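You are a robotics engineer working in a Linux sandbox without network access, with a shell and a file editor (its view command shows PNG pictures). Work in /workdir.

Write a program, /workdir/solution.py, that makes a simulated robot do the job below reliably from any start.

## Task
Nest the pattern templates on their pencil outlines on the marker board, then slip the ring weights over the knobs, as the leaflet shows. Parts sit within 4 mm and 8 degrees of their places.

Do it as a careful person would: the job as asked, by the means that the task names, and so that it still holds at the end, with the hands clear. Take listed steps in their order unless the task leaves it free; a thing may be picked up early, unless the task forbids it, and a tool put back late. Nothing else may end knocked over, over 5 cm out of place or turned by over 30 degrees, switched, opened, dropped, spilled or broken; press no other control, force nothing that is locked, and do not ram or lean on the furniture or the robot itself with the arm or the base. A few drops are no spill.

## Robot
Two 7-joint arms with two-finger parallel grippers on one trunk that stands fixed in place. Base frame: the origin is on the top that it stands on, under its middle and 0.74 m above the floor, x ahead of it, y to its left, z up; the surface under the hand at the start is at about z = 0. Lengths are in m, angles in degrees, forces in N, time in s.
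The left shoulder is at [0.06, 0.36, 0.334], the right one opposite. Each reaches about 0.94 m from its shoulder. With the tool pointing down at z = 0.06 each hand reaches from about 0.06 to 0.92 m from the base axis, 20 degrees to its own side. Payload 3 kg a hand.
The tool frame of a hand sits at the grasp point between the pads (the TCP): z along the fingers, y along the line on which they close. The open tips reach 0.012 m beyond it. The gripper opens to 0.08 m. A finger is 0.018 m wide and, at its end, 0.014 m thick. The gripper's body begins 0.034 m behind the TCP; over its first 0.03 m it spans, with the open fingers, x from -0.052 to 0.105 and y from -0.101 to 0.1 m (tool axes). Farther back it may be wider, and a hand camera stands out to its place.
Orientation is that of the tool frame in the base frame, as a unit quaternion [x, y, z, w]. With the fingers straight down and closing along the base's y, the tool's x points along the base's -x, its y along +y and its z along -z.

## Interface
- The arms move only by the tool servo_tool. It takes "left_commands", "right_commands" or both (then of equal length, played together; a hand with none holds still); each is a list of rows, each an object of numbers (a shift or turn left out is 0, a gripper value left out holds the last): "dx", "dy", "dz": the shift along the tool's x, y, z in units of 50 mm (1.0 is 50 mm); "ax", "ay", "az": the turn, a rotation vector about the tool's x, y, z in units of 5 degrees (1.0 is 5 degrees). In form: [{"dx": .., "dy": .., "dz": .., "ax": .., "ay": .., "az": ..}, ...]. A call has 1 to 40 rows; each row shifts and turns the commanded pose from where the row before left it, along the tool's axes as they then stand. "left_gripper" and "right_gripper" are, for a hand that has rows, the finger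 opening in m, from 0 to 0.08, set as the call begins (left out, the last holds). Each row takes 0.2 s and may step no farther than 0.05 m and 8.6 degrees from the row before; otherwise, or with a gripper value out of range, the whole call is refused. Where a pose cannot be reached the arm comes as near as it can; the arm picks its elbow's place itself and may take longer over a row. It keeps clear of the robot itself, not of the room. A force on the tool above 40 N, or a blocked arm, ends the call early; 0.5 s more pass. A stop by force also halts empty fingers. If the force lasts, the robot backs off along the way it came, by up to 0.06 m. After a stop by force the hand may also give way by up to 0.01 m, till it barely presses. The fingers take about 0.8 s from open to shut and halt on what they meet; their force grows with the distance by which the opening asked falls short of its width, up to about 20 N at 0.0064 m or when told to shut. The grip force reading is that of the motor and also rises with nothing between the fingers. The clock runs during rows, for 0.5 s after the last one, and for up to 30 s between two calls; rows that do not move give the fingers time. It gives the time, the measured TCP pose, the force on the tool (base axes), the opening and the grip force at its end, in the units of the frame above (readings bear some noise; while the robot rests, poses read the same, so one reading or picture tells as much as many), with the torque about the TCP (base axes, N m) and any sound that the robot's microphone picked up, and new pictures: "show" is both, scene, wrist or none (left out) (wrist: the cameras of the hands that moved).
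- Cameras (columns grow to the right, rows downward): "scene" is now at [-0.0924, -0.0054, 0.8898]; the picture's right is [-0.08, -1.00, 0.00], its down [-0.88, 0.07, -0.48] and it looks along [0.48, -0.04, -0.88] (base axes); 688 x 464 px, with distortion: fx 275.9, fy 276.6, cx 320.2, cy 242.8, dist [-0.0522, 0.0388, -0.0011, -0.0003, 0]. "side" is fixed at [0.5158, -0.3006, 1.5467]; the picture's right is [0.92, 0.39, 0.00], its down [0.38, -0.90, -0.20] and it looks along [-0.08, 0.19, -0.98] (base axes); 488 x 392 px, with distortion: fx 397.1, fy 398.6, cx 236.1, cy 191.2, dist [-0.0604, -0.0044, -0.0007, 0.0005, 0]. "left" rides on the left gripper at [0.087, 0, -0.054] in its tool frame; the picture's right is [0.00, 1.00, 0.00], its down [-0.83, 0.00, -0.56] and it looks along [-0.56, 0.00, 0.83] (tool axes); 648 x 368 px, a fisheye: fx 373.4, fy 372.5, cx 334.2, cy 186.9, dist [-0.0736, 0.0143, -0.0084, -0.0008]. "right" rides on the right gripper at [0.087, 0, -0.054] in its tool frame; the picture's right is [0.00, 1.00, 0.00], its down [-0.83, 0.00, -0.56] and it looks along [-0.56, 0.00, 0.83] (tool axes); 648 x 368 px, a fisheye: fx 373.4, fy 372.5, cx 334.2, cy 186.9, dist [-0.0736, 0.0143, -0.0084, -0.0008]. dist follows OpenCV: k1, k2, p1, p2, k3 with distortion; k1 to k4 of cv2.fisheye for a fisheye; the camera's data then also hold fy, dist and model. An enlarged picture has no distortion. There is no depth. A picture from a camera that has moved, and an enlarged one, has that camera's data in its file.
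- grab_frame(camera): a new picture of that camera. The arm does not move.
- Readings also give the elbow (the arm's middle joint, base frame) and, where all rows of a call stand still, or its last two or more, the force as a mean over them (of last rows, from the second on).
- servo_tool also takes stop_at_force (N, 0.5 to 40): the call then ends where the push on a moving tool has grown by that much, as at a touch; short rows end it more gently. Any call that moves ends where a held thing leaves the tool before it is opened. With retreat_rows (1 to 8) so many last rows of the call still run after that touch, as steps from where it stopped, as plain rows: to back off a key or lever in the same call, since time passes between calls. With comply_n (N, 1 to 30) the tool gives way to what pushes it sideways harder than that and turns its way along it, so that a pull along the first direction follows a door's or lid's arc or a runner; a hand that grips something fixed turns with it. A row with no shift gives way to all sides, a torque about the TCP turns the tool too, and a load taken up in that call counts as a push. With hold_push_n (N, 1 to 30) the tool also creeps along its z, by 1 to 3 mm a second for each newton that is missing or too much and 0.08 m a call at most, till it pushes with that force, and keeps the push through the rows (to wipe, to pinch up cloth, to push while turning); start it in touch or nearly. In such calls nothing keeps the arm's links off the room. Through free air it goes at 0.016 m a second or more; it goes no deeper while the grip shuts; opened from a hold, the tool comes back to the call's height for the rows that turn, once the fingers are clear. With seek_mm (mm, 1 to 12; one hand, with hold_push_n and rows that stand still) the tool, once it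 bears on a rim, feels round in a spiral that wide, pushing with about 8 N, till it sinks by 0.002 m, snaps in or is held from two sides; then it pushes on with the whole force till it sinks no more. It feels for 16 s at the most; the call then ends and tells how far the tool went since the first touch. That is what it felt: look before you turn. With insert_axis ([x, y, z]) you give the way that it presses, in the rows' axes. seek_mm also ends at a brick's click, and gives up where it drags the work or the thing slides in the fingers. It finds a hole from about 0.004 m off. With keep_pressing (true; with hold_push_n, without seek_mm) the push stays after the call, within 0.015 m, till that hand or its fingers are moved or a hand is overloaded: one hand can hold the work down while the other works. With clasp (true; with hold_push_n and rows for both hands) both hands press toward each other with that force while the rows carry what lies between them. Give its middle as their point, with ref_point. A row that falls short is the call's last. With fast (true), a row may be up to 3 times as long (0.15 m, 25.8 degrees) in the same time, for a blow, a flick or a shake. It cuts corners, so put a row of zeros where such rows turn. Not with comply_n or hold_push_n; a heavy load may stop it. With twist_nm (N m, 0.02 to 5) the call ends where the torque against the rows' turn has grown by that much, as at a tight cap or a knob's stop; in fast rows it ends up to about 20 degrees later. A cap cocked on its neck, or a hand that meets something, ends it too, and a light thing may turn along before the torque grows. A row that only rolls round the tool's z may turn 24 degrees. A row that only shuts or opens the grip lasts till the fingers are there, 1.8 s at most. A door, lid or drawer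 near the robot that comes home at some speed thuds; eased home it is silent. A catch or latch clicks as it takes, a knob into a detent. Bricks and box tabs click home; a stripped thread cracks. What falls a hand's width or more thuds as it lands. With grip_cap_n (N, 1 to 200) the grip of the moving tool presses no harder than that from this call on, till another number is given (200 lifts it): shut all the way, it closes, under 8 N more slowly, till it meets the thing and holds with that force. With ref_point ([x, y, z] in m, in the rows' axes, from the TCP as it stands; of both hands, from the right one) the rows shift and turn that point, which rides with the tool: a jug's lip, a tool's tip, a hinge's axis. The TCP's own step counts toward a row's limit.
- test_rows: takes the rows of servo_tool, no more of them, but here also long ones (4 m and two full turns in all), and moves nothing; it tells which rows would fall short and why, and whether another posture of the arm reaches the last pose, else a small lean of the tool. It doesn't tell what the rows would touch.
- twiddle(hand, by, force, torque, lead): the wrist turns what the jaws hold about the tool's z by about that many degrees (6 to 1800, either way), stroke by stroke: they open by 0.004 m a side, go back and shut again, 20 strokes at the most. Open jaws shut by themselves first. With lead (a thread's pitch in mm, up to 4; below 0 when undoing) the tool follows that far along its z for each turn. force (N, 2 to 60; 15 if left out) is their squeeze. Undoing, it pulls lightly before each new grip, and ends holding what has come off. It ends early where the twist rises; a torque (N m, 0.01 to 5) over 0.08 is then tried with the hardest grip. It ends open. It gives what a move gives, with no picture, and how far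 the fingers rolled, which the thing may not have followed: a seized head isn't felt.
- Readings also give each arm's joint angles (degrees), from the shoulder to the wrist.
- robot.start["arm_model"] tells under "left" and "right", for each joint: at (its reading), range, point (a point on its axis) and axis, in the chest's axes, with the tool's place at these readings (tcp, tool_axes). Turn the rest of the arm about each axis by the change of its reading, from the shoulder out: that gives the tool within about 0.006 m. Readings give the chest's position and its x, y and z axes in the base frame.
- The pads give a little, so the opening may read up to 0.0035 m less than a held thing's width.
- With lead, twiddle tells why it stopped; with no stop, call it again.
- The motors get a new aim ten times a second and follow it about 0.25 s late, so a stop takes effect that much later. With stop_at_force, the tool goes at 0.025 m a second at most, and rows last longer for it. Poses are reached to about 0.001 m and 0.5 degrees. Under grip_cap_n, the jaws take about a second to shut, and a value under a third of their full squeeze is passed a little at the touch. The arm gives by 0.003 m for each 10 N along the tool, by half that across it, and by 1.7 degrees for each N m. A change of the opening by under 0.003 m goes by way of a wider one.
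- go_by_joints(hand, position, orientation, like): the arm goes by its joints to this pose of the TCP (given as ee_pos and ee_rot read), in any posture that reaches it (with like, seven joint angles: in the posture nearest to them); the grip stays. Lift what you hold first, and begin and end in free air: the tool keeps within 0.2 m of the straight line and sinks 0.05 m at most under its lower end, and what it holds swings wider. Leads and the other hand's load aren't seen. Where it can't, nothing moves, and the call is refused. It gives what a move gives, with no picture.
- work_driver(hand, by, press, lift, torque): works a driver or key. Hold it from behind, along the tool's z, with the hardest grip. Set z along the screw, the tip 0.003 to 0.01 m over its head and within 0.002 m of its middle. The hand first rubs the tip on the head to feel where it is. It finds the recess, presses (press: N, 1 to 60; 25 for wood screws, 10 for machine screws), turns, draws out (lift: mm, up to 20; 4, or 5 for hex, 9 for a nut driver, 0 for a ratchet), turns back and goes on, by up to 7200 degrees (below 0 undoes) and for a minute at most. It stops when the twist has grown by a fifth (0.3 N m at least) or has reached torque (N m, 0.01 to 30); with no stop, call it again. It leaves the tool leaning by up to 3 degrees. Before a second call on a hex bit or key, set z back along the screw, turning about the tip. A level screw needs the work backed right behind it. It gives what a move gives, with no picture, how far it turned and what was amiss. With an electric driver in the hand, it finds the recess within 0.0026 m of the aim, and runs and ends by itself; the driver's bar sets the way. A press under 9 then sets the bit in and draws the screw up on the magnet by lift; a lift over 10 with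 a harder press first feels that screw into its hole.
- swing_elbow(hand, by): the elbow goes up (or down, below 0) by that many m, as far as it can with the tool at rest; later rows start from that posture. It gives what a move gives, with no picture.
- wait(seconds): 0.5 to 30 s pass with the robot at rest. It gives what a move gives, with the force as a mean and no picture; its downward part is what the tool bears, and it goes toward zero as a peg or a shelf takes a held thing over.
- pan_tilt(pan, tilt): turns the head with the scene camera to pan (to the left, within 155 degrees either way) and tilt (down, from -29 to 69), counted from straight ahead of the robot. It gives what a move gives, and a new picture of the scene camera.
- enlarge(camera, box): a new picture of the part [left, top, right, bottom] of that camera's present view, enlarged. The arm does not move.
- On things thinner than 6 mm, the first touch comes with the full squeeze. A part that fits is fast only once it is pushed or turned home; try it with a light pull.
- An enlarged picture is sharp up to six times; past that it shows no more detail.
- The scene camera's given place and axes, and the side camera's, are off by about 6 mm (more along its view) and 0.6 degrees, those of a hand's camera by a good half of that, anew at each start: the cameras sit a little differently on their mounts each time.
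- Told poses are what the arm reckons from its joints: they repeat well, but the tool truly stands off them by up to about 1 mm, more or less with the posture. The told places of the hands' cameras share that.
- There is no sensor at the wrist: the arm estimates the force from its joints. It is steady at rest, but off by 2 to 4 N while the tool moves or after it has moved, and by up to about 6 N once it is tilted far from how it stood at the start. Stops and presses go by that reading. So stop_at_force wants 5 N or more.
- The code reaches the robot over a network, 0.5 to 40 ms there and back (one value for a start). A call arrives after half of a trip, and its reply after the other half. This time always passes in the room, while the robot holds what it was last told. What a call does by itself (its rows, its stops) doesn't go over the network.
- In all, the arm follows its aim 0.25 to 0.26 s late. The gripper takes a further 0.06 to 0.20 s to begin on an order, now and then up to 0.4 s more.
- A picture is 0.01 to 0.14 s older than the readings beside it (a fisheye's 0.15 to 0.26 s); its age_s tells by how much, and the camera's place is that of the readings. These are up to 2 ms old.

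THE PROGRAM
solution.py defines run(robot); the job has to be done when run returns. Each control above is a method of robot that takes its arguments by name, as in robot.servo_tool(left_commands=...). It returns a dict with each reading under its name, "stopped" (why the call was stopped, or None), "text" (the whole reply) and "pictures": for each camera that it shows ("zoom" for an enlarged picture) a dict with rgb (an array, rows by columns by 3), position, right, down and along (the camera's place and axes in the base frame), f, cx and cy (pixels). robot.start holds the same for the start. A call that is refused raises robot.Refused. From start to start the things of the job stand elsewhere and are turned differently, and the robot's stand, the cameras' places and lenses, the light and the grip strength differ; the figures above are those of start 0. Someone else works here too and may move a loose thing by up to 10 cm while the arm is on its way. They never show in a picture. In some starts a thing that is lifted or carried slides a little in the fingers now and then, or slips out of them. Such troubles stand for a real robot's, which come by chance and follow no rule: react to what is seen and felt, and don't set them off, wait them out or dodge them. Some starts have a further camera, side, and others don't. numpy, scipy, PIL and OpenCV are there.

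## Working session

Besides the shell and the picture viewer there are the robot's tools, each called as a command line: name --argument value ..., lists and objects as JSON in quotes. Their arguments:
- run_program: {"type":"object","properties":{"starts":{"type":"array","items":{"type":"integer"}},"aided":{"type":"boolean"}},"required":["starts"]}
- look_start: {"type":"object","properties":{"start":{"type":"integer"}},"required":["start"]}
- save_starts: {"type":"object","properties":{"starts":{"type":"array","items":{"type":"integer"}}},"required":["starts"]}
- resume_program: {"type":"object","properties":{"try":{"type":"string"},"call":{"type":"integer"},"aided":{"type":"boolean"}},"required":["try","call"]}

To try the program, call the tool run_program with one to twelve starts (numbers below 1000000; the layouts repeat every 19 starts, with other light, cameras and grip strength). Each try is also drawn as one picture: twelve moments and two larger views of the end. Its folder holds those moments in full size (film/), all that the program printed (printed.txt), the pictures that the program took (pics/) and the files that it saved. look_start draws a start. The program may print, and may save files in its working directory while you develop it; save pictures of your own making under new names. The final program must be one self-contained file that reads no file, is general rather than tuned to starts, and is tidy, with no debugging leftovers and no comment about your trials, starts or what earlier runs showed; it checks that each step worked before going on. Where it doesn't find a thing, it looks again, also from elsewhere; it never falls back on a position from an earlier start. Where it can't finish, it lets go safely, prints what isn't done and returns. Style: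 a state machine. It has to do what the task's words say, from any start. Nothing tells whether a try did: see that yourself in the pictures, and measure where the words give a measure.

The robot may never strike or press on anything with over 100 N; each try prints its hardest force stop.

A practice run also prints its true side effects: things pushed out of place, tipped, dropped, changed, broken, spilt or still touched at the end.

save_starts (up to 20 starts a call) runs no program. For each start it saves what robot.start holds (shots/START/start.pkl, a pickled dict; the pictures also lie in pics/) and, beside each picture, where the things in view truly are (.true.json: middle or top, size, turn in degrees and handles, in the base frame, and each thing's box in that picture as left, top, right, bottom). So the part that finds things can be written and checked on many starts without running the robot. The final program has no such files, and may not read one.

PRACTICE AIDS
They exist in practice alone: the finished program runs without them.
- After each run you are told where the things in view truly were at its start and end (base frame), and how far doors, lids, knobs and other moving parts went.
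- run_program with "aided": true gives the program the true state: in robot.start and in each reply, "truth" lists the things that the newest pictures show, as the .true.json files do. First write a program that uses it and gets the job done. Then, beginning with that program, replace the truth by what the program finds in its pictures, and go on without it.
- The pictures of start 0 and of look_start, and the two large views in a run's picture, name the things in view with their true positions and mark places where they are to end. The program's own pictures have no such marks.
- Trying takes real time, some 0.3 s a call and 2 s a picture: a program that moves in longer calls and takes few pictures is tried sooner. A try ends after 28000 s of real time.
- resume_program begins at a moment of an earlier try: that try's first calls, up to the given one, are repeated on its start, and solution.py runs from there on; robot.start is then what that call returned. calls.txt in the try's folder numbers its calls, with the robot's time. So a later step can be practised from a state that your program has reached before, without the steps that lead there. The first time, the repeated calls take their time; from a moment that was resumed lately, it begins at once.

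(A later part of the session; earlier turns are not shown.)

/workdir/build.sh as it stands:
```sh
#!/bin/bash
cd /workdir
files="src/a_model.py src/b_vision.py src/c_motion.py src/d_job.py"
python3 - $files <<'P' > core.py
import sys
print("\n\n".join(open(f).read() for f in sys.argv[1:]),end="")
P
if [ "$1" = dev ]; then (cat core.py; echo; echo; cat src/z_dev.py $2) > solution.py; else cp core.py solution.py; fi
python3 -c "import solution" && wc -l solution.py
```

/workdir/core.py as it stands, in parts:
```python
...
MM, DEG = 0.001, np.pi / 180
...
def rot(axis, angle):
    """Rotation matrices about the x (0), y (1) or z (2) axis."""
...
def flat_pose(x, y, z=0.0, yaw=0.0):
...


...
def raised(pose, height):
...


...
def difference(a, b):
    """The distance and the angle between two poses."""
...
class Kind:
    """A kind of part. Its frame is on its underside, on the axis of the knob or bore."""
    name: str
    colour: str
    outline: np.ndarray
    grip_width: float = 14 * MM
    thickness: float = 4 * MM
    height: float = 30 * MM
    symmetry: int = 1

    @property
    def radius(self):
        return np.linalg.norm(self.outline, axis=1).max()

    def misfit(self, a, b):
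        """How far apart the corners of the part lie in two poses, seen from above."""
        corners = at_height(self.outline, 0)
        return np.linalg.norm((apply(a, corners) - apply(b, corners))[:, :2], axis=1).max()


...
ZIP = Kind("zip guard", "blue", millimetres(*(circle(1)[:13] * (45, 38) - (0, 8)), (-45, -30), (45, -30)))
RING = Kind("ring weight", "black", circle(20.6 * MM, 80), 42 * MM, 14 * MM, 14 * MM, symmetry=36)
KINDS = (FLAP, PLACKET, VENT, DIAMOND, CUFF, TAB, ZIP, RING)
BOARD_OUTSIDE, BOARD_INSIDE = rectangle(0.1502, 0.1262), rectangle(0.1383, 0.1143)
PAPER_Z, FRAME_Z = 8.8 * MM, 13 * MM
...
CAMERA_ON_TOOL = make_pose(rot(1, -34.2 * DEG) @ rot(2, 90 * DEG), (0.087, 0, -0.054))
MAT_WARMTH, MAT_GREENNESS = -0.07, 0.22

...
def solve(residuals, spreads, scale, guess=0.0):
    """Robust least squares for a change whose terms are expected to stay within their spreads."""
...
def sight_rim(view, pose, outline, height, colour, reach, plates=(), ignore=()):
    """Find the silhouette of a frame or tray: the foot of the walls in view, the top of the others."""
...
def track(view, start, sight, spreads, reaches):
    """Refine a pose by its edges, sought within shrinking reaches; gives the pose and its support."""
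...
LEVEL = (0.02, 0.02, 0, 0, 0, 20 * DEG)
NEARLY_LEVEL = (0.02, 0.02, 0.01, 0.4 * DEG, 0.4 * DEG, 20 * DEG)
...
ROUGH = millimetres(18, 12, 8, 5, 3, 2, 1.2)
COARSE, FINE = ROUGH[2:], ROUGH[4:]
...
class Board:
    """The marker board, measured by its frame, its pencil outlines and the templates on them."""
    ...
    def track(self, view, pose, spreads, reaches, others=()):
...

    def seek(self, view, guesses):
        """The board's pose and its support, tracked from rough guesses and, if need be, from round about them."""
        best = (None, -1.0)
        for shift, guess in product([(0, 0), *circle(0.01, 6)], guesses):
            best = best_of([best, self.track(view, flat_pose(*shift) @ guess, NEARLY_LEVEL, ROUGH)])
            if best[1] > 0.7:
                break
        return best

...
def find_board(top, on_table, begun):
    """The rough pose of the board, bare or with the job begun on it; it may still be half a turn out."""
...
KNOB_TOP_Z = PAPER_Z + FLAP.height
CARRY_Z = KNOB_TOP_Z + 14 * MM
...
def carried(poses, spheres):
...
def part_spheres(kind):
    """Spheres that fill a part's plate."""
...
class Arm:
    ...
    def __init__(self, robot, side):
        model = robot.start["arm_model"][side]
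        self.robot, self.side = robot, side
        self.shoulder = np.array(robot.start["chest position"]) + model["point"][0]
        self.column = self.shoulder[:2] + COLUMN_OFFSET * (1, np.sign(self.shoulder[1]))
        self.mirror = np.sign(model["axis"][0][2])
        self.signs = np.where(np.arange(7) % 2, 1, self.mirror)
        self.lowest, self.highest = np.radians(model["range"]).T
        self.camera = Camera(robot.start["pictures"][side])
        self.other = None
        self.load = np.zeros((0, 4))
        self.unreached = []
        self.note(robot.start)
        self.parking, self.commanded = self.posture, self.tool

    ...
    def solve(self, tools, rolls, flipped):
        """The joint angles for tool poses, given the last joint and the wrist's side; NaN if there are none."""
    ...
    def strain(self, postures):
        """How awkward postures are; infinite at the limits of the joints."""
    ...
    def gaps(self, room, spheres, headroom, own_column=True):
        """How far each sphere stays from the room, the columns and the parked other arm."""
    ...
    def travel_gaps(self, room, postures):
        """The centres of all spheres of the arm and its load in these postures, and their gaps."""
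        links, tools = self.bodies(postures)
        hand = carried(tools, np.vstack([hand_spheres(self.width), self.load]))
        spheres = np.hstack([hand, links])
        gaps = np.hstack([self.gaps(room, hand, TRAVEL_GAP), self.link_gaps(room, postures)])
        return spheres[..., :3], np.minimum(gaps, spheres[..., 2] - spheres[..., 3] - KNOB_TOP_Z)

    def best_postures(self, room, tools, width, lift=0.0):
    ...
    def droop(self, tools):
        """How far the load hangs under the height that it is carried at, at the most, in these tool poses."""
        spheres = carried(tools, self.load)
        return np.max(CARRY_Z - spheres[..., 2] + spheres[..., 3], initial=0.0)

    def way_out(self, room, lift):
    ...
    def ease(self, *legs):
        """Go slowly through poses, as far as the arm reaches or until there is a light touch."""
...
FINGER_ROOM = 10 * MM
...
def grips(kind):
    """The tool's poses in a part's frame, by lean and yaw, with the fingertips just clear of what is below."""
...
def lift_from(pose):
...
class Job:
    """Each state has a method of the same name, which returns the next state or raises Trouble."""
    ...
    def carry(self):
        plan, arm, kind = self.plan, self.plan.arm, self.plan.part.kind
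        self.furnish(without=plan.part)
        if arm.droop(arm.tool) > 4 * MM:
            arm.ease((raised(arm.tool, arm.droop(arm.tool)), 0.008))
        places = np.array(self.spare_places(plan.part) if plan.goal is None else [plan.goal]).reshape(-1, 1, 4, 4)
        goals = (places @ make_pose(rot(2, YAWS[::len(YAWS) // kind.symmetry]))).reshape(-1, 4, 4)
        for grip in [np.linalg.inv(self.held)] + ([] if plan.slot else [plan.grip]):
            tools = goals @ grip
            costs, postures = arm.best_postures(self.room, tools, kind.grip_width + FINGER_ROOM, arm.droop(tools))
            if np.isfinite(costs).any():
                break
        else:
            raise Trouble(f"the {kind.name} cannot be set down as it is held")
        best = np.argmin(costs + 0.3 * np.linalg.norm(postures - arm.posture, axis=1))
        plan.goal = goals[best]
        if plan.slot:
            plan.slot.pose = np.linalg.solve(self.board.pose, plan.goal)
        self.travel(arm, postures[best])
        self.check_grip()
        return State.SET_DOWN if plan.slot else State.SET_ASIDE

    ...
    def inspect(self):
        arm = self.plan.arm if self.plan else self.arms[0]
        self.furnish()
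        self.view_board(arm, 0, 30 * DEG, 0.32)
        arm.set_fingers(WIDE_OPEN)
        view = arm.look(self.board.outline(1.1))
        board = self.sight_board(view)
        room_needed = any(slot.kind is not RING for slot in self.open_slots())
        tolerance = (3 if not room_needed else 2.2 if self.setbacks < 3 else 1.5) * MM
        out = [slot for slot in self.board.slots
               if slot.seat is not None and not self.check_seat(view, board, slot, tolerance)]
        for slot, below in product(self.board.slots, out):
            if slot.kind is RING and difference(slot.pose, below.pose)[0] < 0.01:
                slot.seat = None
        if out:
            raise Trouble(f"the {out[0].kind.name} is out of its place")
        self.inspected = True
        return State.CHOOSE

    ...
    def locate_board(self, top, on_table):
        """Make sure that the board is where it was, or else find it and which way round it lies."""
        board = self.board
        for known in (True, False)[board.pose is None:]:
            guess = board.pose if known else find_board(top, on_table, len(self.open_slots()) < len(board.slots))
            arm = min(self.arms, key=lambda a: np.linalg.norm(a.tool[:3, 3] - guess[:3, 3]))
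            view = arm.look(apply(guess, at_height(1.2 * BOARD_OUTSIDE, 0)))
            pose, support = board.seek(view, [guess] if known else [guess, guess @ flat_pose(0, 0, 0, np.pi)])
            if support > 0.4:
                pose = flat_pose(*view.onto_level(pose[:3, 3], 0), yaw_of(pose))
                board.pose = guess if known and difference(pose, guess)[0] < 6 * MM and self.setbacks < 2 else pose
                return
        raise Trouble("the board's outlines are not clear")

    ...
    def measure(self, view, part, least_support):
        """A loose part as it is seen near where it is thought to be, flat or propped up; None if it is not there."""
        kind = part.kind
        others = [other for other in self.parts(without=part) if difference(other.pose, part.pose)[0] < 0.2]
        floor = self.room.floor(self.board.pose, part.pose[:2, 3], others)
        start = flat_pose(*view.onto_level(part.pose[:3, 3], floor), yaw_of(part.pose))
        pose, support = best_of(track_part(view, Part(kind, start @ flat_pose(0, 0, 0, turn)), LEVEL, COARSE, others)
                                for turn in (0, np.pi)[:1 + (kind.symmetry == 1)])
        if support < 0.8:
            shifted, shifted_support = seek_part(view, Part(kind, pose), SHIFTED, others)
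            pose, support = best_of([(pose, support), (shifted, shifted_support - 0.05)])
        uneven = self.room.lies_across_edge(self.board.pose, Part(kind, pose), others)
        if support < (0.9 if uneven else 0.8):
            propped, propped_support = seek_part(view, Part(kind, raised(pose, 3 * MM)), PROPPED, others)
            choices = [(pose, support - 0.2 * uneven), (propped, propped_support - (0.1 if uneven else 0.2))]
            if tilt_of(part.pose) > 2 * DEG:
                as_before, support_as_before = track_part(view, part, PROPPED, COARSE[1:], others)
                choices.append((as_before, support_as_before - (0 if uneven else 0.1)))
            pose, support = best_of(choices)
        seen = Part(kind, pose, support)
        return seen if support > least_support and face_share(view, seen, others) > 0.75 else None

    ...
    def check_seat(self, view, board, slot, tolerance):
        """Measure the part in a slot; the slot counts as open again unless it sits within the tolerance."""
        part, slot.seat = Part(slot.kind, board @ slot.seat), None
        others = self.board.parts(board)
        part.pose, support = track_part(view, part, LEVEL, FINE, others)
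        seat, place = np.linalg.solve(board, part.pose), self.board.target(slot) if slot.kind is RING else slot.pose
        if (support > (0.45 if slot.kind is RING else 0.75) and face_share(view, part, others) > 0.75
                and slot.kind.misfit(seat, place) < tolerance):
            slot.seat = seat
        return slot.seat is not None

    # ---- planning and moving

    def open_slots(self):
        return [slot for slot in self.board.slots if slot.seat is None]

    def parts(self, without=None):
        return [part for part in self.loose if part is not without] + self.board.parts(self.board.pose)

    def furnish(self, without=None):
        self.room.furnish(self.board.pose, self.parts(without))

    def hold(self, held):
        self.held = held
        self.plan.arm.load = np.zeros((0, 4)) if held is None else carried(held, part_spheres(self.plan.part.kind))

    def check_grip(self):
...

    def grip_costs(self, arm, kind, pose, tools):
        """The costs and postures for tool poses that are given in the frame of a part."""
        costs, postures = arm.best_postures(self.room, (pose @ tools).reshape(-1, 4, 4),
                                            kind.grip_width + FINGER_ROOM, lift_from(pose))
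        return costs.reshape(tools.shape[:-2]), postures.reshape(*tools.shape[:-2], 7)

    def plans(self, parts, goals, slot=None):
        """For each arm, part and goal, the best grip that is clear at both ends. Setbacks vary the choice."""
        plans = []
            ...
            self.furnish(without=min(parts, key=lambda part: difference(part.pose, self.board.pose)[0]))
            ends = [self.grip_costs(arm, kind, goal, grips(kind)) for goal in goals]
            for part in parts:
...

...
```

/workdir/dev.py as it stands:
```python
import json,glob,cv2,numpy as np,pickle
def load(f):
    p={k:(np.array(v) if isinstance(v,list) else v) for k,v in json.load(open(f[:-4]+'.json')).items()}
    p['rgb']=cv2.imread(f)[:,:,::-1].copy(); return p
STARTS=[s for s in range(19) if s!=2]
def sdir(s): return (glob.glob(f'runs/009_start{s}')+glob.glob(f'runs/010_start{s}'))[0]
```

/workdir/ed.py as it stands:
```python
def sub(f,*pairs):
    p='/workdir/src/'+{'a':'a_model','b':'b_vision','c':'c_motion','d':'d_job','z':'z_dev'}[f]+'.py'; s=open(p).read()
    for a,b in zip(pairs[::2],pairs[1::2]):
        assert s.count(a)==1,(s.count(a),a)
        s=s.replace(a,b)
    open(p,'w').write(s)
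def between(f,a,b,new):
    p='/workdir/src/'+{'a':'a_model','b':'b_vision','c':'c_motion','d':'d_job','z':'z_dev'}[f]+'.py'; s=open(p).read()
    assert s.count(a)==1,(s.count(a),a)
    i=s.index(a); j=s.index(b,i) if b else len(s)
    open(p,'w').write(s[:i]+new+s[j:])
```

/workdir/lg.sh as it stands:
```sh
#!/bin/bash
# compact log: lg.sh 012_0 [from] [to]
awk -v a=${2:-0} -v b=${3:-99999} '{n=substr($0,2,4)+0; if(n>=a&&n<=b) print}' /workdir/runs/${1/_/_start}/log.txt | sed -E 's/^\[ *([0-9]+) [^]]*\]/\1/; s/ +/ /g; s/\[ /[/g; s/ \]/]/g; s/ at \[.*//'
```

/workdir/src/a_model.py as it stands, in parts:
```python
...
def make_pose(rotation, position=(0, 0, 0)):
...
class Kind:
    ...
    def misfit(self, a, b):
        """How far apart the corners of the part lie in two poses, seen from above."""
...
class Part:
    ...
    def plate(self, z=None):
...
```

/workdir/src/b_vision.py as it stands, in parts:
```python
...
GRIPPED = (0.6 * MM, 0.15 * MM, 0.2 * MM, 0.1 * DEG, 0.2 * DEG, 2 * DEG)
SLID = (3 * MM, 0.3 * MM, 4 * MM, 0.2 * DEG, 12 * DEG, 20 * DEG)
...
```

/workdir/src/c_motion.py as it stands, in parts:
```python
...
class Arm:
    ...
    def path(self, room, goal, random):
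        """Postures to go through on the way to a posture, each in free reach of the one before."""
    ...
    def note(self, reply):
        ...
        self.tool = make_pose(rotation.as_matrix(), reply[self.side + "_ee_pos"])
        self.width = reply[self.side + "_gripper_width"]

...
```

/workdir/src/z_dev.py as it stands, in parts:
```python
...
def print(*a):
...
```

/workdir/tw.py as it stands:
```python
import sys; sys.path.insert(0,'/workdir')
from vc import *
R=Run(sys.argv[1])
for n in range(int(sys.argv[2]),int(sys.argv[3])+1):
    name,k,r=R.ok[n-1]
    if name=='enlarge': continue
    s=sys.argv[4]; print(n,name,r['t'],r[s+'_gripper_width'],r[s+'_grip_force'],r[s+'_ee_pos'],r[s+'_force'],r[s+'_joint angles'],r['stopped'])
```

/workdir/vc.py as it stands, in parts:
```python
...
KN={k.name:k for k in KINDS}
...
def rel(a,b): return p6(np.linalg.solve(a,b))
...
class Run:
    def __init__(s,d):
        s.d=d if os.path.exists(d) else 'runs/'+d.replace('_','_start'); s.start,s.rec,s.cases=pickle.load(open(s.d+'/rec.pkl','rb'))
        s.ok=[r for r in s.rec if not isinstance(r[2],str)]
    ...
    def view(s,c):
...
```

View /workdir/runs/026_start20011/film.png

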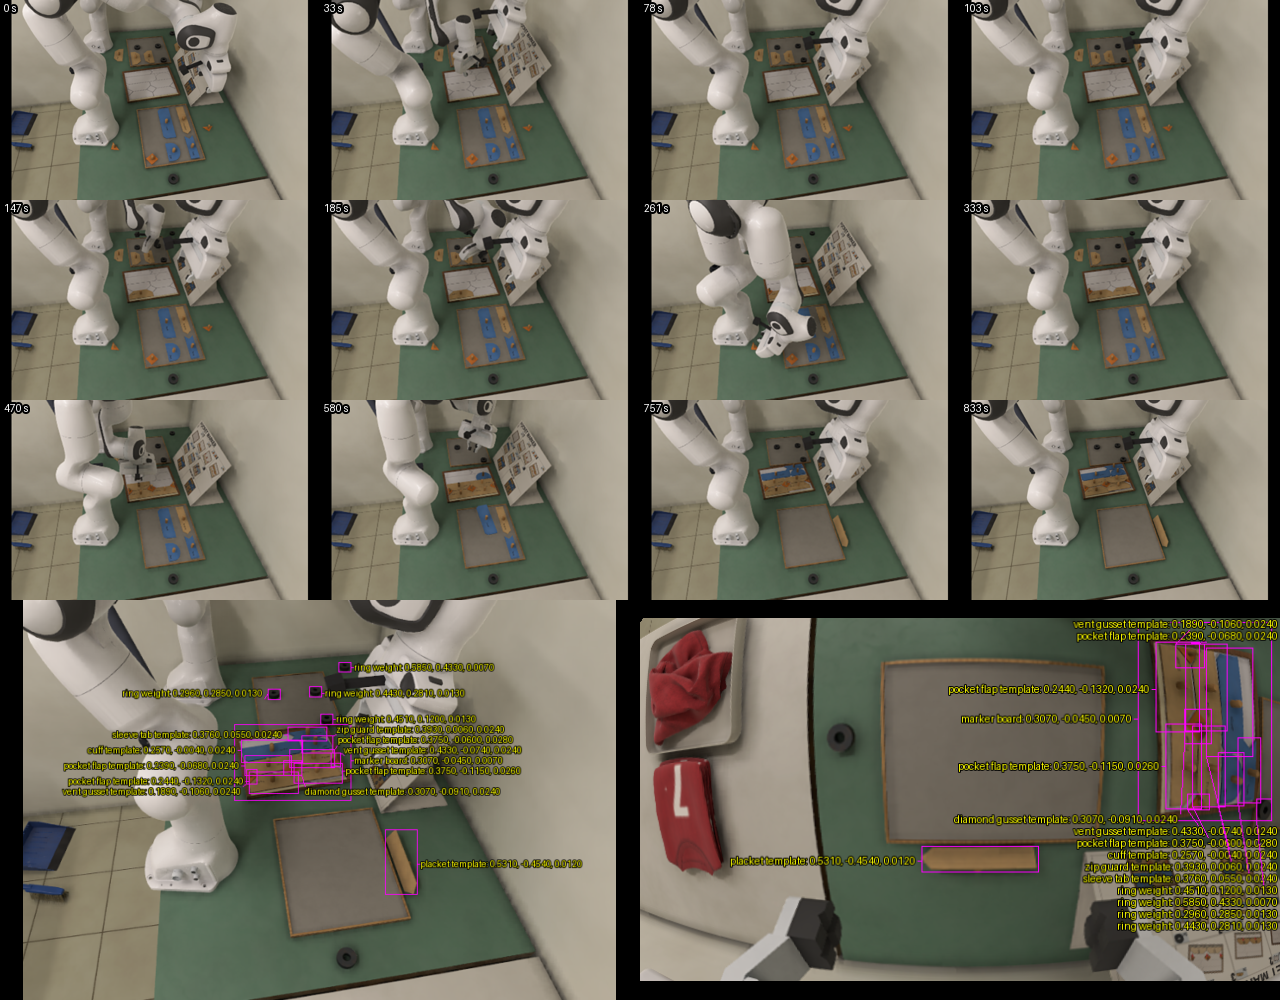

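```bash
cd /workdir && python3 tw.py 026_20011 417 430 right | cut -c1-170; python3 vc.py 026_20011 416 422 435 447;  ./lg.sh 026_20011 | grep -A16 "^ *447" | cut -c1-120 | head -18
```

```text
417 servo_tool 646.5 0.0241 0.1 [0.4563, -0.3675, 0.0268] [-0.1, -0.6, 2.0] [0.2, 20.0, -1.1, 146.9, 0.1, 25.1, -1.0] None
418 servo_tool 647.8 0.0133 32.0 [0.4563, -0.3676, 0.0268] [0.1, -0.4, 2.3] [0.2, 20.0, -1.1, 146.9, 0.1, 25.1, -1.0] None
419 servo_tool 649.7 0.0125 31.5 [0.4559, -0.3678, 0.0738] [1.3, -1.5, -1.1] [0.3, 11.5, -1.3, 148.5, -0.2, 31.9, -0.8] None
420 go_by_joints 652.8 0.0125 31.9 [0.2751, 0.012, 0.0742] [0.3, -1.9, -0.1] [81.2, 15.7, -18.7, 143.4, -2.2, 32.1, -27.8] None
421 wait 653.8 0.0125 32.0 [0.275, 0.0121, 0.074] [0.4, -1.9, -0.4] [81.2, 15.7, -18.6, 143.4, -2.2, 32.1, -27.6] None
423 wait 656.3 0.0125 32.1 [0.275, 0.0121, 0.0741] [0.4, -2.1, -0.3] [81.2, 15.7, -18.6, 143.4, -2.2, 32.1, -27.6] None
424 wait 657.8 0.0125 31.7 [0.275, 0.0121, 0.0741] [0.5, -2.2, 0.0] [81.2, 15.7, -18.6, 143.4, -2.2, 32.1, -27.6] None
425 servo_tool 658.6 0.0125 32.4 [0.2748, 0.0122, 0.0797] [0.6, -1.0, -0.1] [81.3, 14.6, -18.9, 143.5, -2.7, 33.0, -27.4] None
426 go_by_joints 661.4 0.0123 32.1 [0.4195, -0.1683, 0.0923] [0.3, -0.4, 0.9] [59.3, 10.9, -28.7, 147.2, 1.5, 34.5, -22.4] None
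427 go_by_joints 663.9 0.0123 32.0 [0.5449, -0.453, 0.0793] [0.7, -0.8, -0.1] [-6.2, 20.2, -4.2, 133.4, -0.3, 33.4, -10.4] None
428 servo_tool 667.1 0.0 24.5 [0.544, -0.4524, 0.0305] [2.1, -1.5, 0.8] [-6.4, 27.4, -3.7, 132.1, 0.2, 27.6, -10.7] stopped in row 14 (right hand): the held thing left th
429 servo_tool 669.4 0.0239 0.1 [0.544, -0.4534, 0.0306] [1.9, -0.7, 0.6] [-6.5, 27.3, -3.7, 132.1, 0.2, 27.6, -10.8] None
430 servo_tool 670.9 0.0239 0.1 [0.5443, -0.4547, 0.0834] [0.6, -2.8, -0.6] [-6.3, 19.6, -4.3, 133.6, -0.4, 33.8, -10.6] None
416 part 1.0 80 80 [ 456.63 -367.76    6.     -0.     -0.    -89.91]
422 seek 0.74 57 72 [275.67   1.81  48.57  -4.71  -0.02   1.66]
422 board 0.15 63 246 [330.91 -74.46   0.13   0.02   0.04   3.42]
435 board 0.07 101 1154 [328.22 -78.21   0.01  -0.03   0.03   1.19]
447 board 0.37 499 1111 [305.77 -42.91   0.39  -0.42   0.05   4.4 ]
447 board v447 sup 0.37 d [-0.15 1.1 0.39] [-0.42 0.05 0.4]
447 board v447 sup 0.17 d [0.07 0.7 -0.44] [-0.26 -0.02 0.34]
447 board v447 sup 0.37 d [-10.13 1.8 0.39] [-0.42 0.05 0.4]
447 board v447 sup 0.17 d [10.04 0.01 -0.44] [-0.26 -0.02 0.34]
447 board v447 sup 0.37 d [-5.74 -7.19 0.39] [-0.42 0.05 0.4]
447 board v447 sup 0.17 d [5.66 8.99 -0.44] [-0.26 -0.02 0.34]
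447 board v447 sup 0.37 d [4.23 -7.88 0.39] [-0.42 0.05 0.4]
447 board v447 sup 0.17 d [-4.32 9.69 -0.44] [-0.26 -0.02 0.34]
447 board v447 sup 0.37 d [9.82 0.41 0.39] [-0.42 0.05 0.4]
447 board v447 sup 0.17 d [-9.91 1.4 -0.44] [-0.26 -0.02 0.34]
447 board v447 sup 0.37 d [5.44 9.4 0.39] [-0.42 0.05 0.4]
447 board v447 sup 0.17 d [-5.53 -7.59 -0.44] [-0.26 -0.02 0.34]
447 board v447 sup 0.37 d [-4.54 10.09 0.38] [-0.42 0.05 0.41]
447 board v447 sup 0.17 d [4.45 -8.28 -0.44] [-0.26 -0.02 0.34]
447 PRINT SURVEY: the board's outlines are not clear
447 RECOVER
449 SURVEY
455 board v455 sup 0.12 d [-9.04 16.62 0.83] [0.03 -0.16 1.55]
```

View /tmp/a.png

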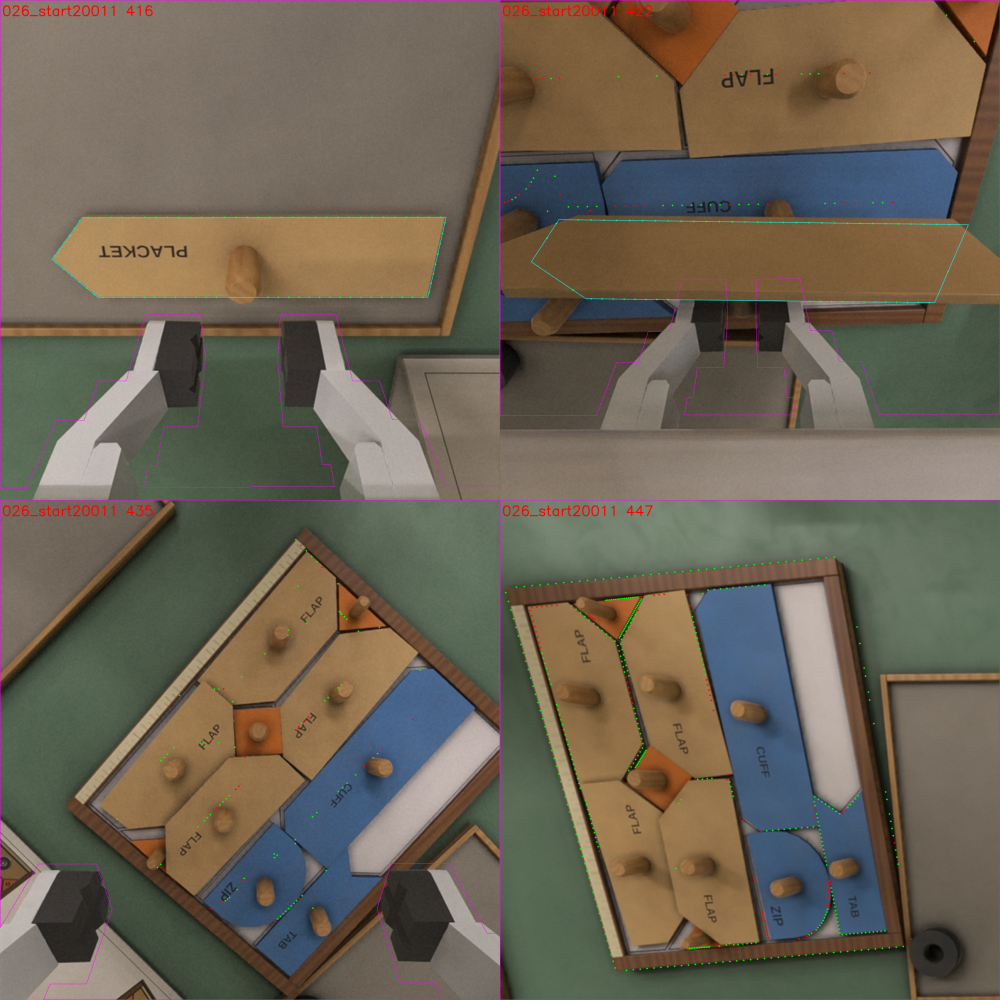

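```bash
cd /workdir && cat > tsl2.py <<'EOF'
# every carry: widths at close / after lift / after each go, and first load measure
import sys,glob,pickle,re
from vc import *
for d in sorted(sum((glob.glob(f'runs/{a}_*') for a in sys.argv[1:]),[])):
    if not os.path.exists(d+'/rec.pkl'): continue
    R=Run(d); ok=R.ok
    for i,(name,k,r) in enumerate(ok):
        side=next((s for s in('left','right') if k.get(s+'_gripper')==0.0),None)
        if not side: continue
        ws=[];j=i
        while j<len(ok) and ok[j][0]!='enlarge':
            if ok[j][0]!='wait': ws.append(round(ok[j][2][side+'_gripper_width']*1000,1))
            j+=1
        cs=[c for c in R.cases if c['n']==j+1 and c['what'] in('part','seek') and c['args'][1] in (GRIPPED,SLID)]
        if not cs: continue
        c=cs[-1]; a=c['args']; tool=R.ok[j-1][2]; T=make_pose(Rotation.from_quat(tool[side+'_ee_rot']).as_matrix(),tool[side+'_ee_pos'])
        kind=KN[a[0][0]]; mis=kind.misfit(a[0][1],a[-2])*1000
        if max(ws)-min(ws)>.25 or cs[0]['args'][-1]<.6 or mis>1.8:
            low=(Part(kind,a[-2]).plate(0)[:,2].min()-Part(kind,a[0][1]).plate(0)[:,2].min())*1000
            print(d[5:].replace('start',''),j+1,a[0][0][:5],ws,'sup %.2f'%cs[0]['args'][-1],c['what'],'%.2f'%a[-1],rel(a[0][1],a[-2]).round(0),'low %.0f'%low)
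EOF
python3 tsl2.py 019 020 021 022 023 024 025 026 | sed 's/  */ /g'
```

```text
019_12 287 sleev [12.7, 12.5, 12.5, 12.5, 12.5] sup 0.13 seek 0.85 [ 4. 3. -6. 9. -13. -4.] low -23
019_14 189 vent [8.9, 8.9, 8.9, 8.9] sup 0.44 part 0.44 [-0. -0. 0. -0. 0. 0.] low 0
019_17 184 vent [8.8, 8.8, 8.8, 8.8] sup 0.00 part 0.00 [-0. 0. 0. -0. 0. -0.] low 0
019_4 379 ring [41.7, 41.7, 41.7, 41.4, 41.4] sup 0.45 part 0.45 [-0. 0. -0. 0. 0. 0.] low -0
019_5 184 diamo [13.3, 13.3, 12.9, 12.9] sup 1.00 part 1.00 [ 0. -0. 0. -0. -0. -1.] low 0
019_5 260 zip g [12.9, 12.9, 12.9, 12.9] sup 0.29 seek 0.93 [ 1. -1. 0. -6. -11. 2.] low -8
020_10 258 cuff [13.0, 13.0, 12.8, 12.8] sup 0.30 seek 0.97 [-1. -1. -5. -3. 4. -1.] low -13
020_10 399 ring [41.2, 41.2, 40.7] sup 0.95 part 0.95 [ 0. 0. -0. 0. 0. 0.] low -0
020_14 228 vent [8.9, 8.9, 8.9] sup 0.38 part 0.38 [ 0. 0. -0. 0. -0. 0.] low -0
020_14 308 pocke [13.0, 13.0, 13.0] sup 0.16 seek 0.89 [ -2. -3. -0. -10. 6. 0.] low -12
020_15 397 ring [41.2, 41.2, 41.2, 41.2, 40.9] sup 0.98 part 0.98 [ 0. 0. -0. -0. 0. -0.] low -0
020_16 364 ring [41.3, 41.3, 41.0] sup 0.96 part 0.96 [ 0. -0. -0. 0. 0. 0.] low -0
020_5 96 pocke [13.3, 13.3, 12.9] sup 0.47 seek 0.91 [-0. -0. -2. -1. 0. -4.] low -3
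020_5 163 vent [9.1, 9.1, 9.1] sup 0.56 part 0.56 [ 0. -0. -0. -0. -0. -0.] low -0
020_6 289 zip g [13.2, 13.0, 12.7, 13.0] sup 0.00 seek 0.96 [ 9. 5. 2. 15. -24. -3.] low -24
021_14 164 vent [8.9, 8.9, 8.9, 8.9] sup 0.00 part 0.00 [-0. 0. 0. 0. 0. 0.] low 0
021_14 419 ring [41.5, 41.5, 41.4] sup 0.57 part 0.57 [-0. 0. -0. 0. 0. 0.] low -0
021_18 402 ring [41.0, 40.3, 40.3] sup 0.91 part 0.91 [-0. 0. -0. 0. 0. 0.] low -0
021_21 218 diamo [12.9, 13.8, 12.9, 12.9] sup 1.00 part 1.00 [ 0. -0. -0. -0. -0. -0.] low 0
021_23 238 pocke [13.3, 13.3, 12.9, 13.3] sup 0.89 part 0.89 [-0. -0. 0. 0. -0. 0.] low 0
021_24 96 pocke [12.9, 12.9, 12.9] sup 0.45 seek 0.93 [-0. -1. -3. -2. 1. -0.] low -6
021_24 182 diamo [12.9, 12.6, 12.6, 12.6] sup 1.00 part 1.00 [-0. 0. -0. 0. 0. -0.] low -0
021_24 537 ring [41.2, 41.2, 41.2, 41.2, 40.7, 40.7, 40.3, 40.3, 40.3] sup 0.67 part 0.67 [-0. 0. -0. -0. 0. 0.] low -0
021_31 381 ring [41.2, 41.2, 41.2, 40.9] sup 0.94 part 0.94 [ 0. 0. -0. 0. -0. -0.] low -0
021_5 344 cuff [13.3, 12.9, 12.9] sup 0.10 seek 0.97 [ -0. 0. -11. 0. 0. -1.] low -11
021_5 1350 ring [41.8, 41.8, 41.8, 41.8] sup 0.17 part 0.17 [ 0. -0. -0. 0. 0. 0.] low -0
022_20 191 vent [8.7, 8.7, 8.7, 8.7] sup 0.76 part 0.76 [-0. -0. -0. -0. 0. -4.] low -0
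022_21 140 vent [9.1, 9.8, 9.1, 9.1] sup 0.77 part 0.77 [-0. 0. -0. 0. -0. 0.] low -0
022_21 232 pocke [12.8, 12.8, 12.6, 12.6] sup 0.45 seek 0.99 [ 0. -1. -3. -1. -0. -4.] low -4
022_21 341 plack [13.0, 12.2, 12.1] sup 0.06 seek 0.61 [ 2. -6. -8. -7. -1. 13.] low -11
022_21 498 ring [40.3, 40.3, 40.3, 40.3, 40.3] sup 0.00 part 0.00 [ 0. 0. 0. -0. 0. 0.] low 0
022_22 380 ring [41.3, 41.3, 40.8, 40.8] sup 0.97 part 0.97 [ 0. 0. -0. 0. 0. 0.] low -0
022_26 431 ring [41.0, 41.0, 41.0, 41.0] sup 0.53 part 0.53 [ 0. -0. -0. 0. 0. 0.] low -0
022_27 228 pocke [12.8, 12.6, 12.6] sup 0.92 seek 0.91 [ 0. -0. -0. -0. 0. 2.] low -0
022_27 249 zip g [13.1, 12.6, 12.6, 12.6] sup 0.00 seek 0.99 [ -0. -0. -11. 0. -0. -0.] low -11
022_28 552 ring [40.4, 40.0, 40.0, 39.8, 39.8, 39.8] sup 0.41 part 0.41 [-0. -0. 0. 0. -0. -0.] low 0
022_30 97 pocke [13.0, 13.0, 13.0, 12.6] sup 0.36 seek 0.97 [ 0. -0. -5. -0. -0. 4.] low -5
022_5 248 pocke [13.3, 13.3, 12.9] sup 0.08 seek 0.97 [ 1. -3. -12. -5. -3. 2.] low -18
023_33 157 vent [8.9, 8.9, 8.9] sup 0.56 part 0.56 [-0. -0. 0. -0. 0. 1.] low 0
023_34 416 ring [41.1, 41.1, 40.3, 40.6] sup 1.00 part 1.00 [-0. 0. -0. -0. 0. -0.] low -0
023_36 118 pocke [12.8, 12.8, 12.8, 12.8] sup 0.05 seek 0.99 [-0. -1. -8. -3. 1. 5.] low -10
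023_36 174 vent [9.0, 9.0, 9.0, 9.0] sup 0.44 part 0.44 [-0. 0. 0. -0. 0. 0.] low -0
023_39 410 ring [41.0, 41.0, 41.0, 40.3] sup 1.00 part 1.00 [ 0. 0. -0. -0. 0. -0.] low -0
023_40 145 vent [9.2, 8.6, 8.4, 8.4] sup 0.09 part 0.09 [ 0. -0. -0. -0. -0. -0.] low -0
023_40 235 pocke [13.0, 12.2, 12.2, 12.2] sup 0.05 seek 0.99 [ 1. -4. -16. -8. -2. -4.] low -22
023_41 228 pocke [12.8, 13.1, 13.1] sup 0.84 part 0.84 [-0. -0. -0. 0. -0. 0.] low -0
023_41 323 sleev [13.1, 13.1, 12.8, 12.8, 12.8, 12.8] sup 0.73 part 0.73 [-0. 0. -0. -0. 0. -0.] low -0
023_43 101 pocke [12.9, 12.6, 12.3, 12.3] sup 0.05 seek 0.99 [ -0. 0. -17. 0. -0. 6.] low -17
023_43 379 ring [41.1, 41.1, 41.1, 40.8] sup 1.00 part 1.00 [-0. -0. -0. -0. 0. -0.] low -0
023_44 234 pocke [13.0, 13.0, 13.0] sup 0.47 seek 0.96 [-0. -1. -3. -1. -0. -3.] low -3
023_44 275 zip g [13.0, 13.0, 13.0, 13.0] sup 0.89 seek 0.86 [ 0. 0. -1. 1. -1. -4.] low -2
023_44 437 ring [40.6, 40.6, 40.6, 40.3] sup 0.41 part 0.41 [-1. 1. -0. -0. -0. 0.] low -0
024_45 142 vent [8.9, 8.9, 8.9, 8.9] sup 0.21 part 0.21 [ 0. -0. 0. -0. -0. -0.] low 0
024_45 238 pocke [13.0, 13.9, 13.0] sup 0.76 part 0.76 [ 0. -0. -0. -0. 0. -1.] low -0
024_45 280 zip g [12.7, 13.7, 12.7] sup 0.90 seek 0.99 [ 0. -0. -2. 1. -2. 5.] low -4
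024_45 382 ring [41.3, 41.3, 41.3, 41.0] sup 1.00 part 1.00 [ 0. -0. -0. -0. -0. 0.] low -0
024_45 460 ring [40.6, 40.6, 40.6] sup 0.50 part 0.50 [-0. 0. -0. 0. -0. -0.] low -0
024_47 310 sleev [13.1, 13.1, 13.1, 13.1] sup 0.88 seek 0.87 [-0. -1. -0. 0. 0. -1.] low -0
024_48 284 zip g [13.2, 12.7, 12.7] sup 0.19 seek 0.99 [ -0. 1. -10. -0. -0. 4.] low -10
024_48 303 cuff [13.0, 13.0, 12.7, 12.7] sup 0.32 seek 0.93 [-2. -1. -4. -5. 8. -0.] low -18
024_49 321 cuff [13.0, 13.0, 13.0] sup 0.61 seek 0.99 [-0. 0. -3. 0. 0. -3.] low -3
024_51 352 ring [41.3, 41.3, 41.3, 40.8] sup 0.97 part 0.97 [-0. -0. -0. 0. -0. -0.] low -0
024_51 377 ring [40.8, 40.8, 40.8, 40.8, 40.3] sup 0.79 part 0.79 [ 0. -0. -0. -0. -0. 0.] low -0
024_51 395 ring [40.3, 40.3, 40.3, 40.3] sup 0.43 part 0.43 [-0. 0. -0. 0. 0. 0.] low -0
024_52 187 vent [8.8, 8.8, 8.8] sup 0.38 part 0.38 [ 0. 0. -0. 0. -0. 0.] low -0
024_53 167 vent [8.9, 8.9, 8.6] sup 0.65 part 0.65 [ 0. -0. 0. -0. -0. 0.] low -0
025_11017 400 ring [41.4, 41.4, 41.4, 41.1] sup 1.00 part 1.00 [-0. -0. -0. -0. 0. -0.] low -0
025_12018 192 vent [8.9, 8.9, 8.9] sup 0.50 part 0.50 [ 0. 0. -0. 0. -0. 0.] low -0
025_2008 167 vent [8.6, 9.0, 9.0] sup 0.67 part 0.67 [ 0. -0. 0. -0. -0. 0.] low 0
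025_3009 385 ring [41.0, 41.0, 41.0, 41.0] sup 0.58 part 0.58 [-0. 0. 0. -0. -0. 0.] low 0
025_4010 225 pocke [13.0, 13.0, 13.0] sup 0.18 seek 0.93 [-0. -1. -3. -3. 1. 4.] low -6
025_4010 439 ring [41.1, 41.1, 41.1, 40.3] sup 1.00 part 1.00 [ 0. 0. -0. -0. 0. -0.] low -0
025_5011 232 vent [8.8, 8.8, 8.8] sup 0.50 part 0.50 [-0. -0. 0. -0. 0. 0.] low 0
025_7013 99 pocke [13.0, 12.7, 12.7] sup 0.93 part 0.93 [ 0. -0. -0. 0. -0. 0.] low -0
025_7013 165 vent [9.1, 9.8, 9.1, 9.1] sup 0.68 part 0.68 [ 0. 0. 0. 0. -0. -1.] low 0
025_9015 167 pocke [12.7, 12.7, 12.7, 13.0] sup 0.98 part 0.98 [-0. -0. -0. -0. 0. -1.] low -0
025_9015 192 vent [9.1, 9.1, 8.8, 8.8, 8.8] sup 0.87 part 0.87 [ 0. 0. -0. 0. -0. -0.] low -0
026_20002 118 pocke [12.5, 12.5, 12.5] sup 0.08 seek 0.93 [-0. -2. -9. -7. 2. 7.] low -16
026_20002 312 vent [8.7, 8.7, 8.7] sup 0.50 part 0.50 [-0. -0. 0. -0. 0. 0.] low 0
026_20002 537 ring [41.4, 41.4, 41.4, 41.4, 41.0] sup 1.00 part 1.00 [ 0. 0. -0. 0. -0. -0.] low -0
026_20003 279 cuff [13.2, 12.9, 12.9, 12.9] sup 0.96 part 0.96 [ 0. -1. -0. 0. -0. -0.] low -0
026_20004 148 pocke [13.0, 13.0, 12.9] sup 0.46 seek 0.99 [-0. 0. -5. -0. -0. -3.] low -5
026_20004 271 diamo [12.8, 12.8, 12.8] sup 0.53 part 0.53 [-0. -0. -0. -0. 0. 1.] low -0
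026_20005 121 pocke [12.9, 12.9, 12.9, 12.9] sup 0.56 seek 0.91 [-0. -1. -2. -2. 0. 3.] low -4
026_20005 409 ring [41.4, 41.4, 41.4, 41.1] sup 0.96 part 0.96 [-0. 0. -0. 0. 0. 0.] low -0
026_20007 437 ring [40.3, 40.3, 40.3] sup 0.58 part 0.58 [ 0. 0. -0. 0. 0. 0.] low -0
026_20009 240 pocke [13.1, 12.9, 12.9, 12.9, 12.9, 12.9, 12.9, 12.9, 12.9] sup 0.95 seek 0.97 [-1. -0. -1. 1. -1. -3.] low -3
026_20009 388 ring [41.5, 41.5, 41.1] sup 0.93 part 0.93 [-0. -0. -0. 0. 0. 0.] low -0
026_20010 161 vent [9.1, 9.0, 9.0] sup 0.10 part 0.10 [-0. 0. 0. 0. -0. 0.] low -0
026_20011 422 plack [13.3, 12.5, 12.5] sup 0.09 seek 0.74 [ 0. -11. -5. -5. 0. -1.] low -6
```

```bash
cd /workdir && cmp core.py keep/core_025.py && cat > /tmp/e3.py <<'EOF'
import sys; sys.path.insert(0,'/workdir')
from ed import *
sub('a','''    symmetry: int = 1

''','''    symmetry: int = 1
    slack: float = 20 * MM  # How much lower it may hang once it slides or tips in the fingers.

''','''14 * MM, 14 * MM, symmetry=36)''','''14 * MM, 14 * MM, symmetry=36, slack=0.0)''')
sub('b','''    def seek(self, view, guesses):
''','''    def track_frame(self, view, guess):
        """The pose and support by the frame alone, the board lying the same way round as before."""
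        guess = min((guess, guess @ HALF_TURN), key=lambda pose: difference(pose, self.pose)[1])
        return track(view, guess, lambda pose, reach: sight_rim(view, pose, BOARD_OUTSIDE, FRAME_Z, "not green", reach),
                     NEARLY_LEVEL, ROUGH)

    def seek(self, view, guesses):
''','''MAT_WARMTH, MAT_GREENNESS = -0.07''','''HALF_TURN = make_pose(rot(2, np.pi))
MAT_WARMTH, MAT_GREENNESS = -0.07''')
sub('c','''        self.load = np.zeros((0, 4))
''','''        self.load, self.slack = np.zeros((0, 4)), 0.0
''','''        """The centres of all spheres of the arm and its load in these postures, and their gaps."""
''','''        """The centres of the spheres of the arm and its load, twice: with their gaps, and with their headroom."""
''','''        return spheres[..., :3], np.minimum(gaps, spheres[..., 2] - spheres[..., 3] - KNOB_TOP_Z)
''','''        headroom = spheres[..., 2] - spheres[..., 3] - self.slack - KNOB_TOP_Z
        return np.hstack([spheres, spheres])[..., :3], np.hstack([gaps, headroom])
''','''        return np.max(CARRY_Z - spheres[..., 2] + spheres[..., 3], initial=0.0)
''','''        return np.max(CARRY_Z + self.slack - spheres[..., 2] + spheres[..., 3], initial=0.0)

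    def hoist(self):
        """Lift the load straight up to the height that it is carried at, unless that would cramp the arm."""
        higher = raised(self.tool, self.droop(self.tool))
        posture = self.solve(higher, self.posture[6], abs(self.posture[4]) > np.pi / 2)
        if self.droop(self.tool) > 4 * MM and self.strain(posture) < self.strain(self.posture) + 1:
            self.ease((higher, 0.008))
''')
sub('d','''        if arm.droop(arm.tool) > 4 * MM:
            arm.ease((raised(arm.tool, arm.droop(arm.tool)), 0.008))
''','''        arm.hoist()
        self.check_grip()
''','''        self.held = held
        self.plan.arm.load = np.zeros((0, 4)) if held is None else carried(held, part_spheres(self.plan.part.kind))
''','''        arm, kind, self.held = self.plan.arm, self.plan.part.kind, held
        arm.load = np.zeros((0, 4)) if held is None else carried(held, part_spheres(kind))
        arm.slack = 0.0 if held is None else kind.slack
''','''    def grip_costs(self, arm, kind, pose, tools):''','''    def grip_costs(self, arm, kind, pose, tools, slack=0.0):''',
'''kind.grip_width + FINGER_ROOM, lift_from(pose))''','''kind.grip_width + FINGER_ROOM, lift_from(pose) + slack)''',
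'''self.grip_costs(arm, kind, goal, grips(kind)) for goal in goals]''','''self.grip_costs(arm, kind, goal, grips(kind), kind.slack) for goal in goals]''',
'''        out = [slot for slot in self.board.slots
               if slot.seat is not None and not self.check_seat(view, board, slot, tolerance)]
        for slot, below in product(self.board.slots, out):
            if slot.kind is RING and difference(slot.pose, below.pose)[0] < 0.01:
                slot.seat = None
''','''        out = self.check_seats(view, board, tolerance)
''','''        return slot.seat is not None

''','''        return slot.seat is not None

    def check_seats(self, view, board, tolerance):
        """Gives the filled slots that are found open; a ring on such a slot's template has to be set again too."""
        out = [slot for slot in self.board.slots
               if slot.seat is not None and not self.check_seat(view, board, slot, tolerance)]
        for slot, below in product(self.board.slots, out):
            if slot.kind is RING and difference(slot.pose, below.pose)[0] < 0.01:
                slot.seat = None
        return out

''','''[guess, guess @ flat_pose(0, 0, 0, np.pi)])
''','''[guess, guess @ HALF_TURN])
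            if support < 0.6 and self.plan:
                frame, frame_support = board.track_frame(view, guess)
                if frame_support > 0.7:
                    pose, support = frame, frame_support
                    self.check_seats(view, pose, 2.2 * MM)
''','''find_board(top, on_table, len(self.open_slots()) < len(board.slots))''','''find_board(top, on_table, begun=self.plan is not None)''',
'''Part(kind, start @ flat_pose(0, 0, 0, turn)), LEVEL, COARSE, others)
                                for turn in (0, np.pi)[''','''Part(kind, start @ turn), LEVEL, COARSE, others)
                                for turn in (np.eye(4), HALF_TURN)[''')
EOF
python3 /tmp/e3.py && ./build.sh dev && cat > /tmp/t2.py <<'EOF'
import sys; sys.path.insert(0,'/workdir')
from vc import *
import types
for d in sorted(glob.glob('runs/026_*')):
    R=Run(d); seen=set(); out=[]
    for c in R.cases:
        if c['what']=='board' and c['state']=='SURVEY' and c['n'] not in seen and c['n']>90 and len(seen)<8:
            seen.add(c['n']); a=c['args']; b=Board(); v=R.view(c)
            b.pose=[x for x in R.cases if x['what']=='board' and x['state']=='SET_DOWN'][0]['args'][-2]
            for sl,x in zip(b.slots,a[4]): sl.seat=x
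            p,s=b.track_frame(v,a[0])
            J=types.SimpleNamespace(board=b); J.check_seat=lambda *x:Job.check_seat(J,*x)
            k=sum(x is not None for x in a[4])
            out.append(f"{c['n']}: {a[-1]:.2f}/{s:.2f} out {len(Job.check_seats(J,v,p,2.2*MM))}/{k}")
    print(d[-5:],' | '.join(out))
EOF
python3 /tmp/t2.py
```

```text
1992 solution.py
20001 391: 0.93/1.00 out 3/14
20002 146: 0.93/1.00 out 0/2 | 178: 0.94/1.00 out 0/2 | 206: 0.94/1.00 out 0/2 | 232: 0.93/1.00 out 0/2 | 261: 0.95/1.00 out 0/2 | 498: 0.95/1.00 out 1/11
20003 329: 0.90/1.00 out 3/10 | 377: 0.90/1.00 out 2/10 | 520: 0.91/1.00 out 2/10 | 645: 0.90/1.00 out 1/10
20004 124: 0.95/1.00 out 0/1 | 211: 0.94/1.00 out 0/3 | 298: 0.97/0.95 out 0/4 | 377: 0.97/1.00 out 1/6 | 459: 0.95/0.96 out 1/8
20005 
20006 
20007 98: 1.00/1.00 out 0/0
20008 100: 1.00/1.00 out 0/0
20009 416: 0.91/1.00 out 5/14
20010 
20011 119: 0.96/1.00 out 0/1 | 187: 0.99/1.00 out 0/3 | 215: 0.99/1.00 out 0/3 | 357: 0.94/1.00 out 1/8 | 445: 0.12/0.42 out 10/10 | 447: 0.37/0.96 out 8/10 | 455: 0.12/0.42 out 10/10 | 457: 0.37/0.97 out 8/10
20012 
```

```bash
cd /workdir && ./lg.sh 026_20003 | grep -B14 "PRINT RELEASE" | grep -v " go " | cut -c1-130; ./lg.sh 026_20003 | sed -n '/PRINT RELEASE/,$p' | grep -E "PRINT|PLAN plack|SEAT plack|recognise.*0\.[6-9][0-9] \('plack|measure.*placket \[(0\.[7-9]|1)" | cut -c1-150 | head -30
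```

```text
356 SET_DOWN
358 load v358 sup 0.96 d [-0.04 0.28 -0.11] [-0.04 -0.01 -0.19]
358 board v358 sup 0.78 d [0.28 0.2 -0.03] [-0.08 -0.04 0.03]
358 board v358 sup 0.78 d [-0.01 -0.01 0.03] [-0.06 -0.03 0.]
358 LOAD vs goal [0.21 0.51 44.08] [0.16 0.16 -0.15] misfit 0.87 w 12.9 F -0.5
362 load v362 sup 1.00 d [0.02 -0.2 -0.06] [0.01 0.01 -0.05]
362 board v362 sup 0.90 d [0.19 -0.03 -0.07] [-0.17 -0.08 -0.]
362 LOAD vs goal [-0.1 -0.12 1.04] [0.06 -0.16 0.32] misfit 0.62 w 12.9 F -0.1
363 SETTLE True 3 [-0.25 0.15 1.] [-0.03 -0.09 -0.23] h 0.6
363 RELEASE
367 board v367 sup 0.82 d [-0.15 0. -0.04] [-0.06 -0.06 0.01]
367 SEAT placket [0.61] face -1.00 False
367 PRINT RELEASE: the placket does not sit in its place
367 PRINT RELEASE: the placket does not sit in its place
477 measure v477 placket [0.76, 0.71] face -1.00 NONE
479 measure v479 placket [0.7, 0.65] face -1.00 NONE
481 measure v481 placket [0.74, 0.71] face -1.00 NONE
485 measure v485 placket [0.73, 0.6] face -1.00 NONE
504 recognise v504 tan [406.5 -237.5] 0.60 ('placket', '[409.5 -227. 3.] [0. 0. 180.]')
510 PRINT SEARCH: no placket is to be seen
618 measure v618 placket [0.78, 0.73] face -1.00 NONE
622 measure v622 placket [0.71, 0.79] face -1.00 NONE
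635 PRINT SEARCH: no placket is to be seen
728 measure v728 placket [1.0, 0.73] face 1.00 c 1.00 d [3.58 -2.11 5.8] [0. 0. 0.71]
728 PLAN placket left cost 0.80 lean 0 from [474.89 -20.58 8.8] to [461.98 -34.17] slot [43. 27. -0. 124. -0. 29. -177.]
732 PLAN placket left cost 0.29 lean 0 from [461.57 -34.09 8.8] to [461.98 -34.17] slot [44. 27. 0. 124. 0. 29. 65.]
736 measure v736 placket [1.0, 0.85] face 1.00 c 1.00 d [-0.22 0.86 0.] [-0.01 0.01 -0.13]
752 SEAT placket [0.9] face 1.00 [0.38 -0. 0.] [0. 0. 0.11] misfit 0.45
756 SEAT placket [1.0] face 1.00 [0.16 -0.26 0.] [0. 0. 0.2] misfit 0.61
856 SEAT placket [1.0] face 1.00 [0.12 -0.24 0.] [0. 0. 0.24] misfit 0.64
858 PRINT All parts are in place.
```

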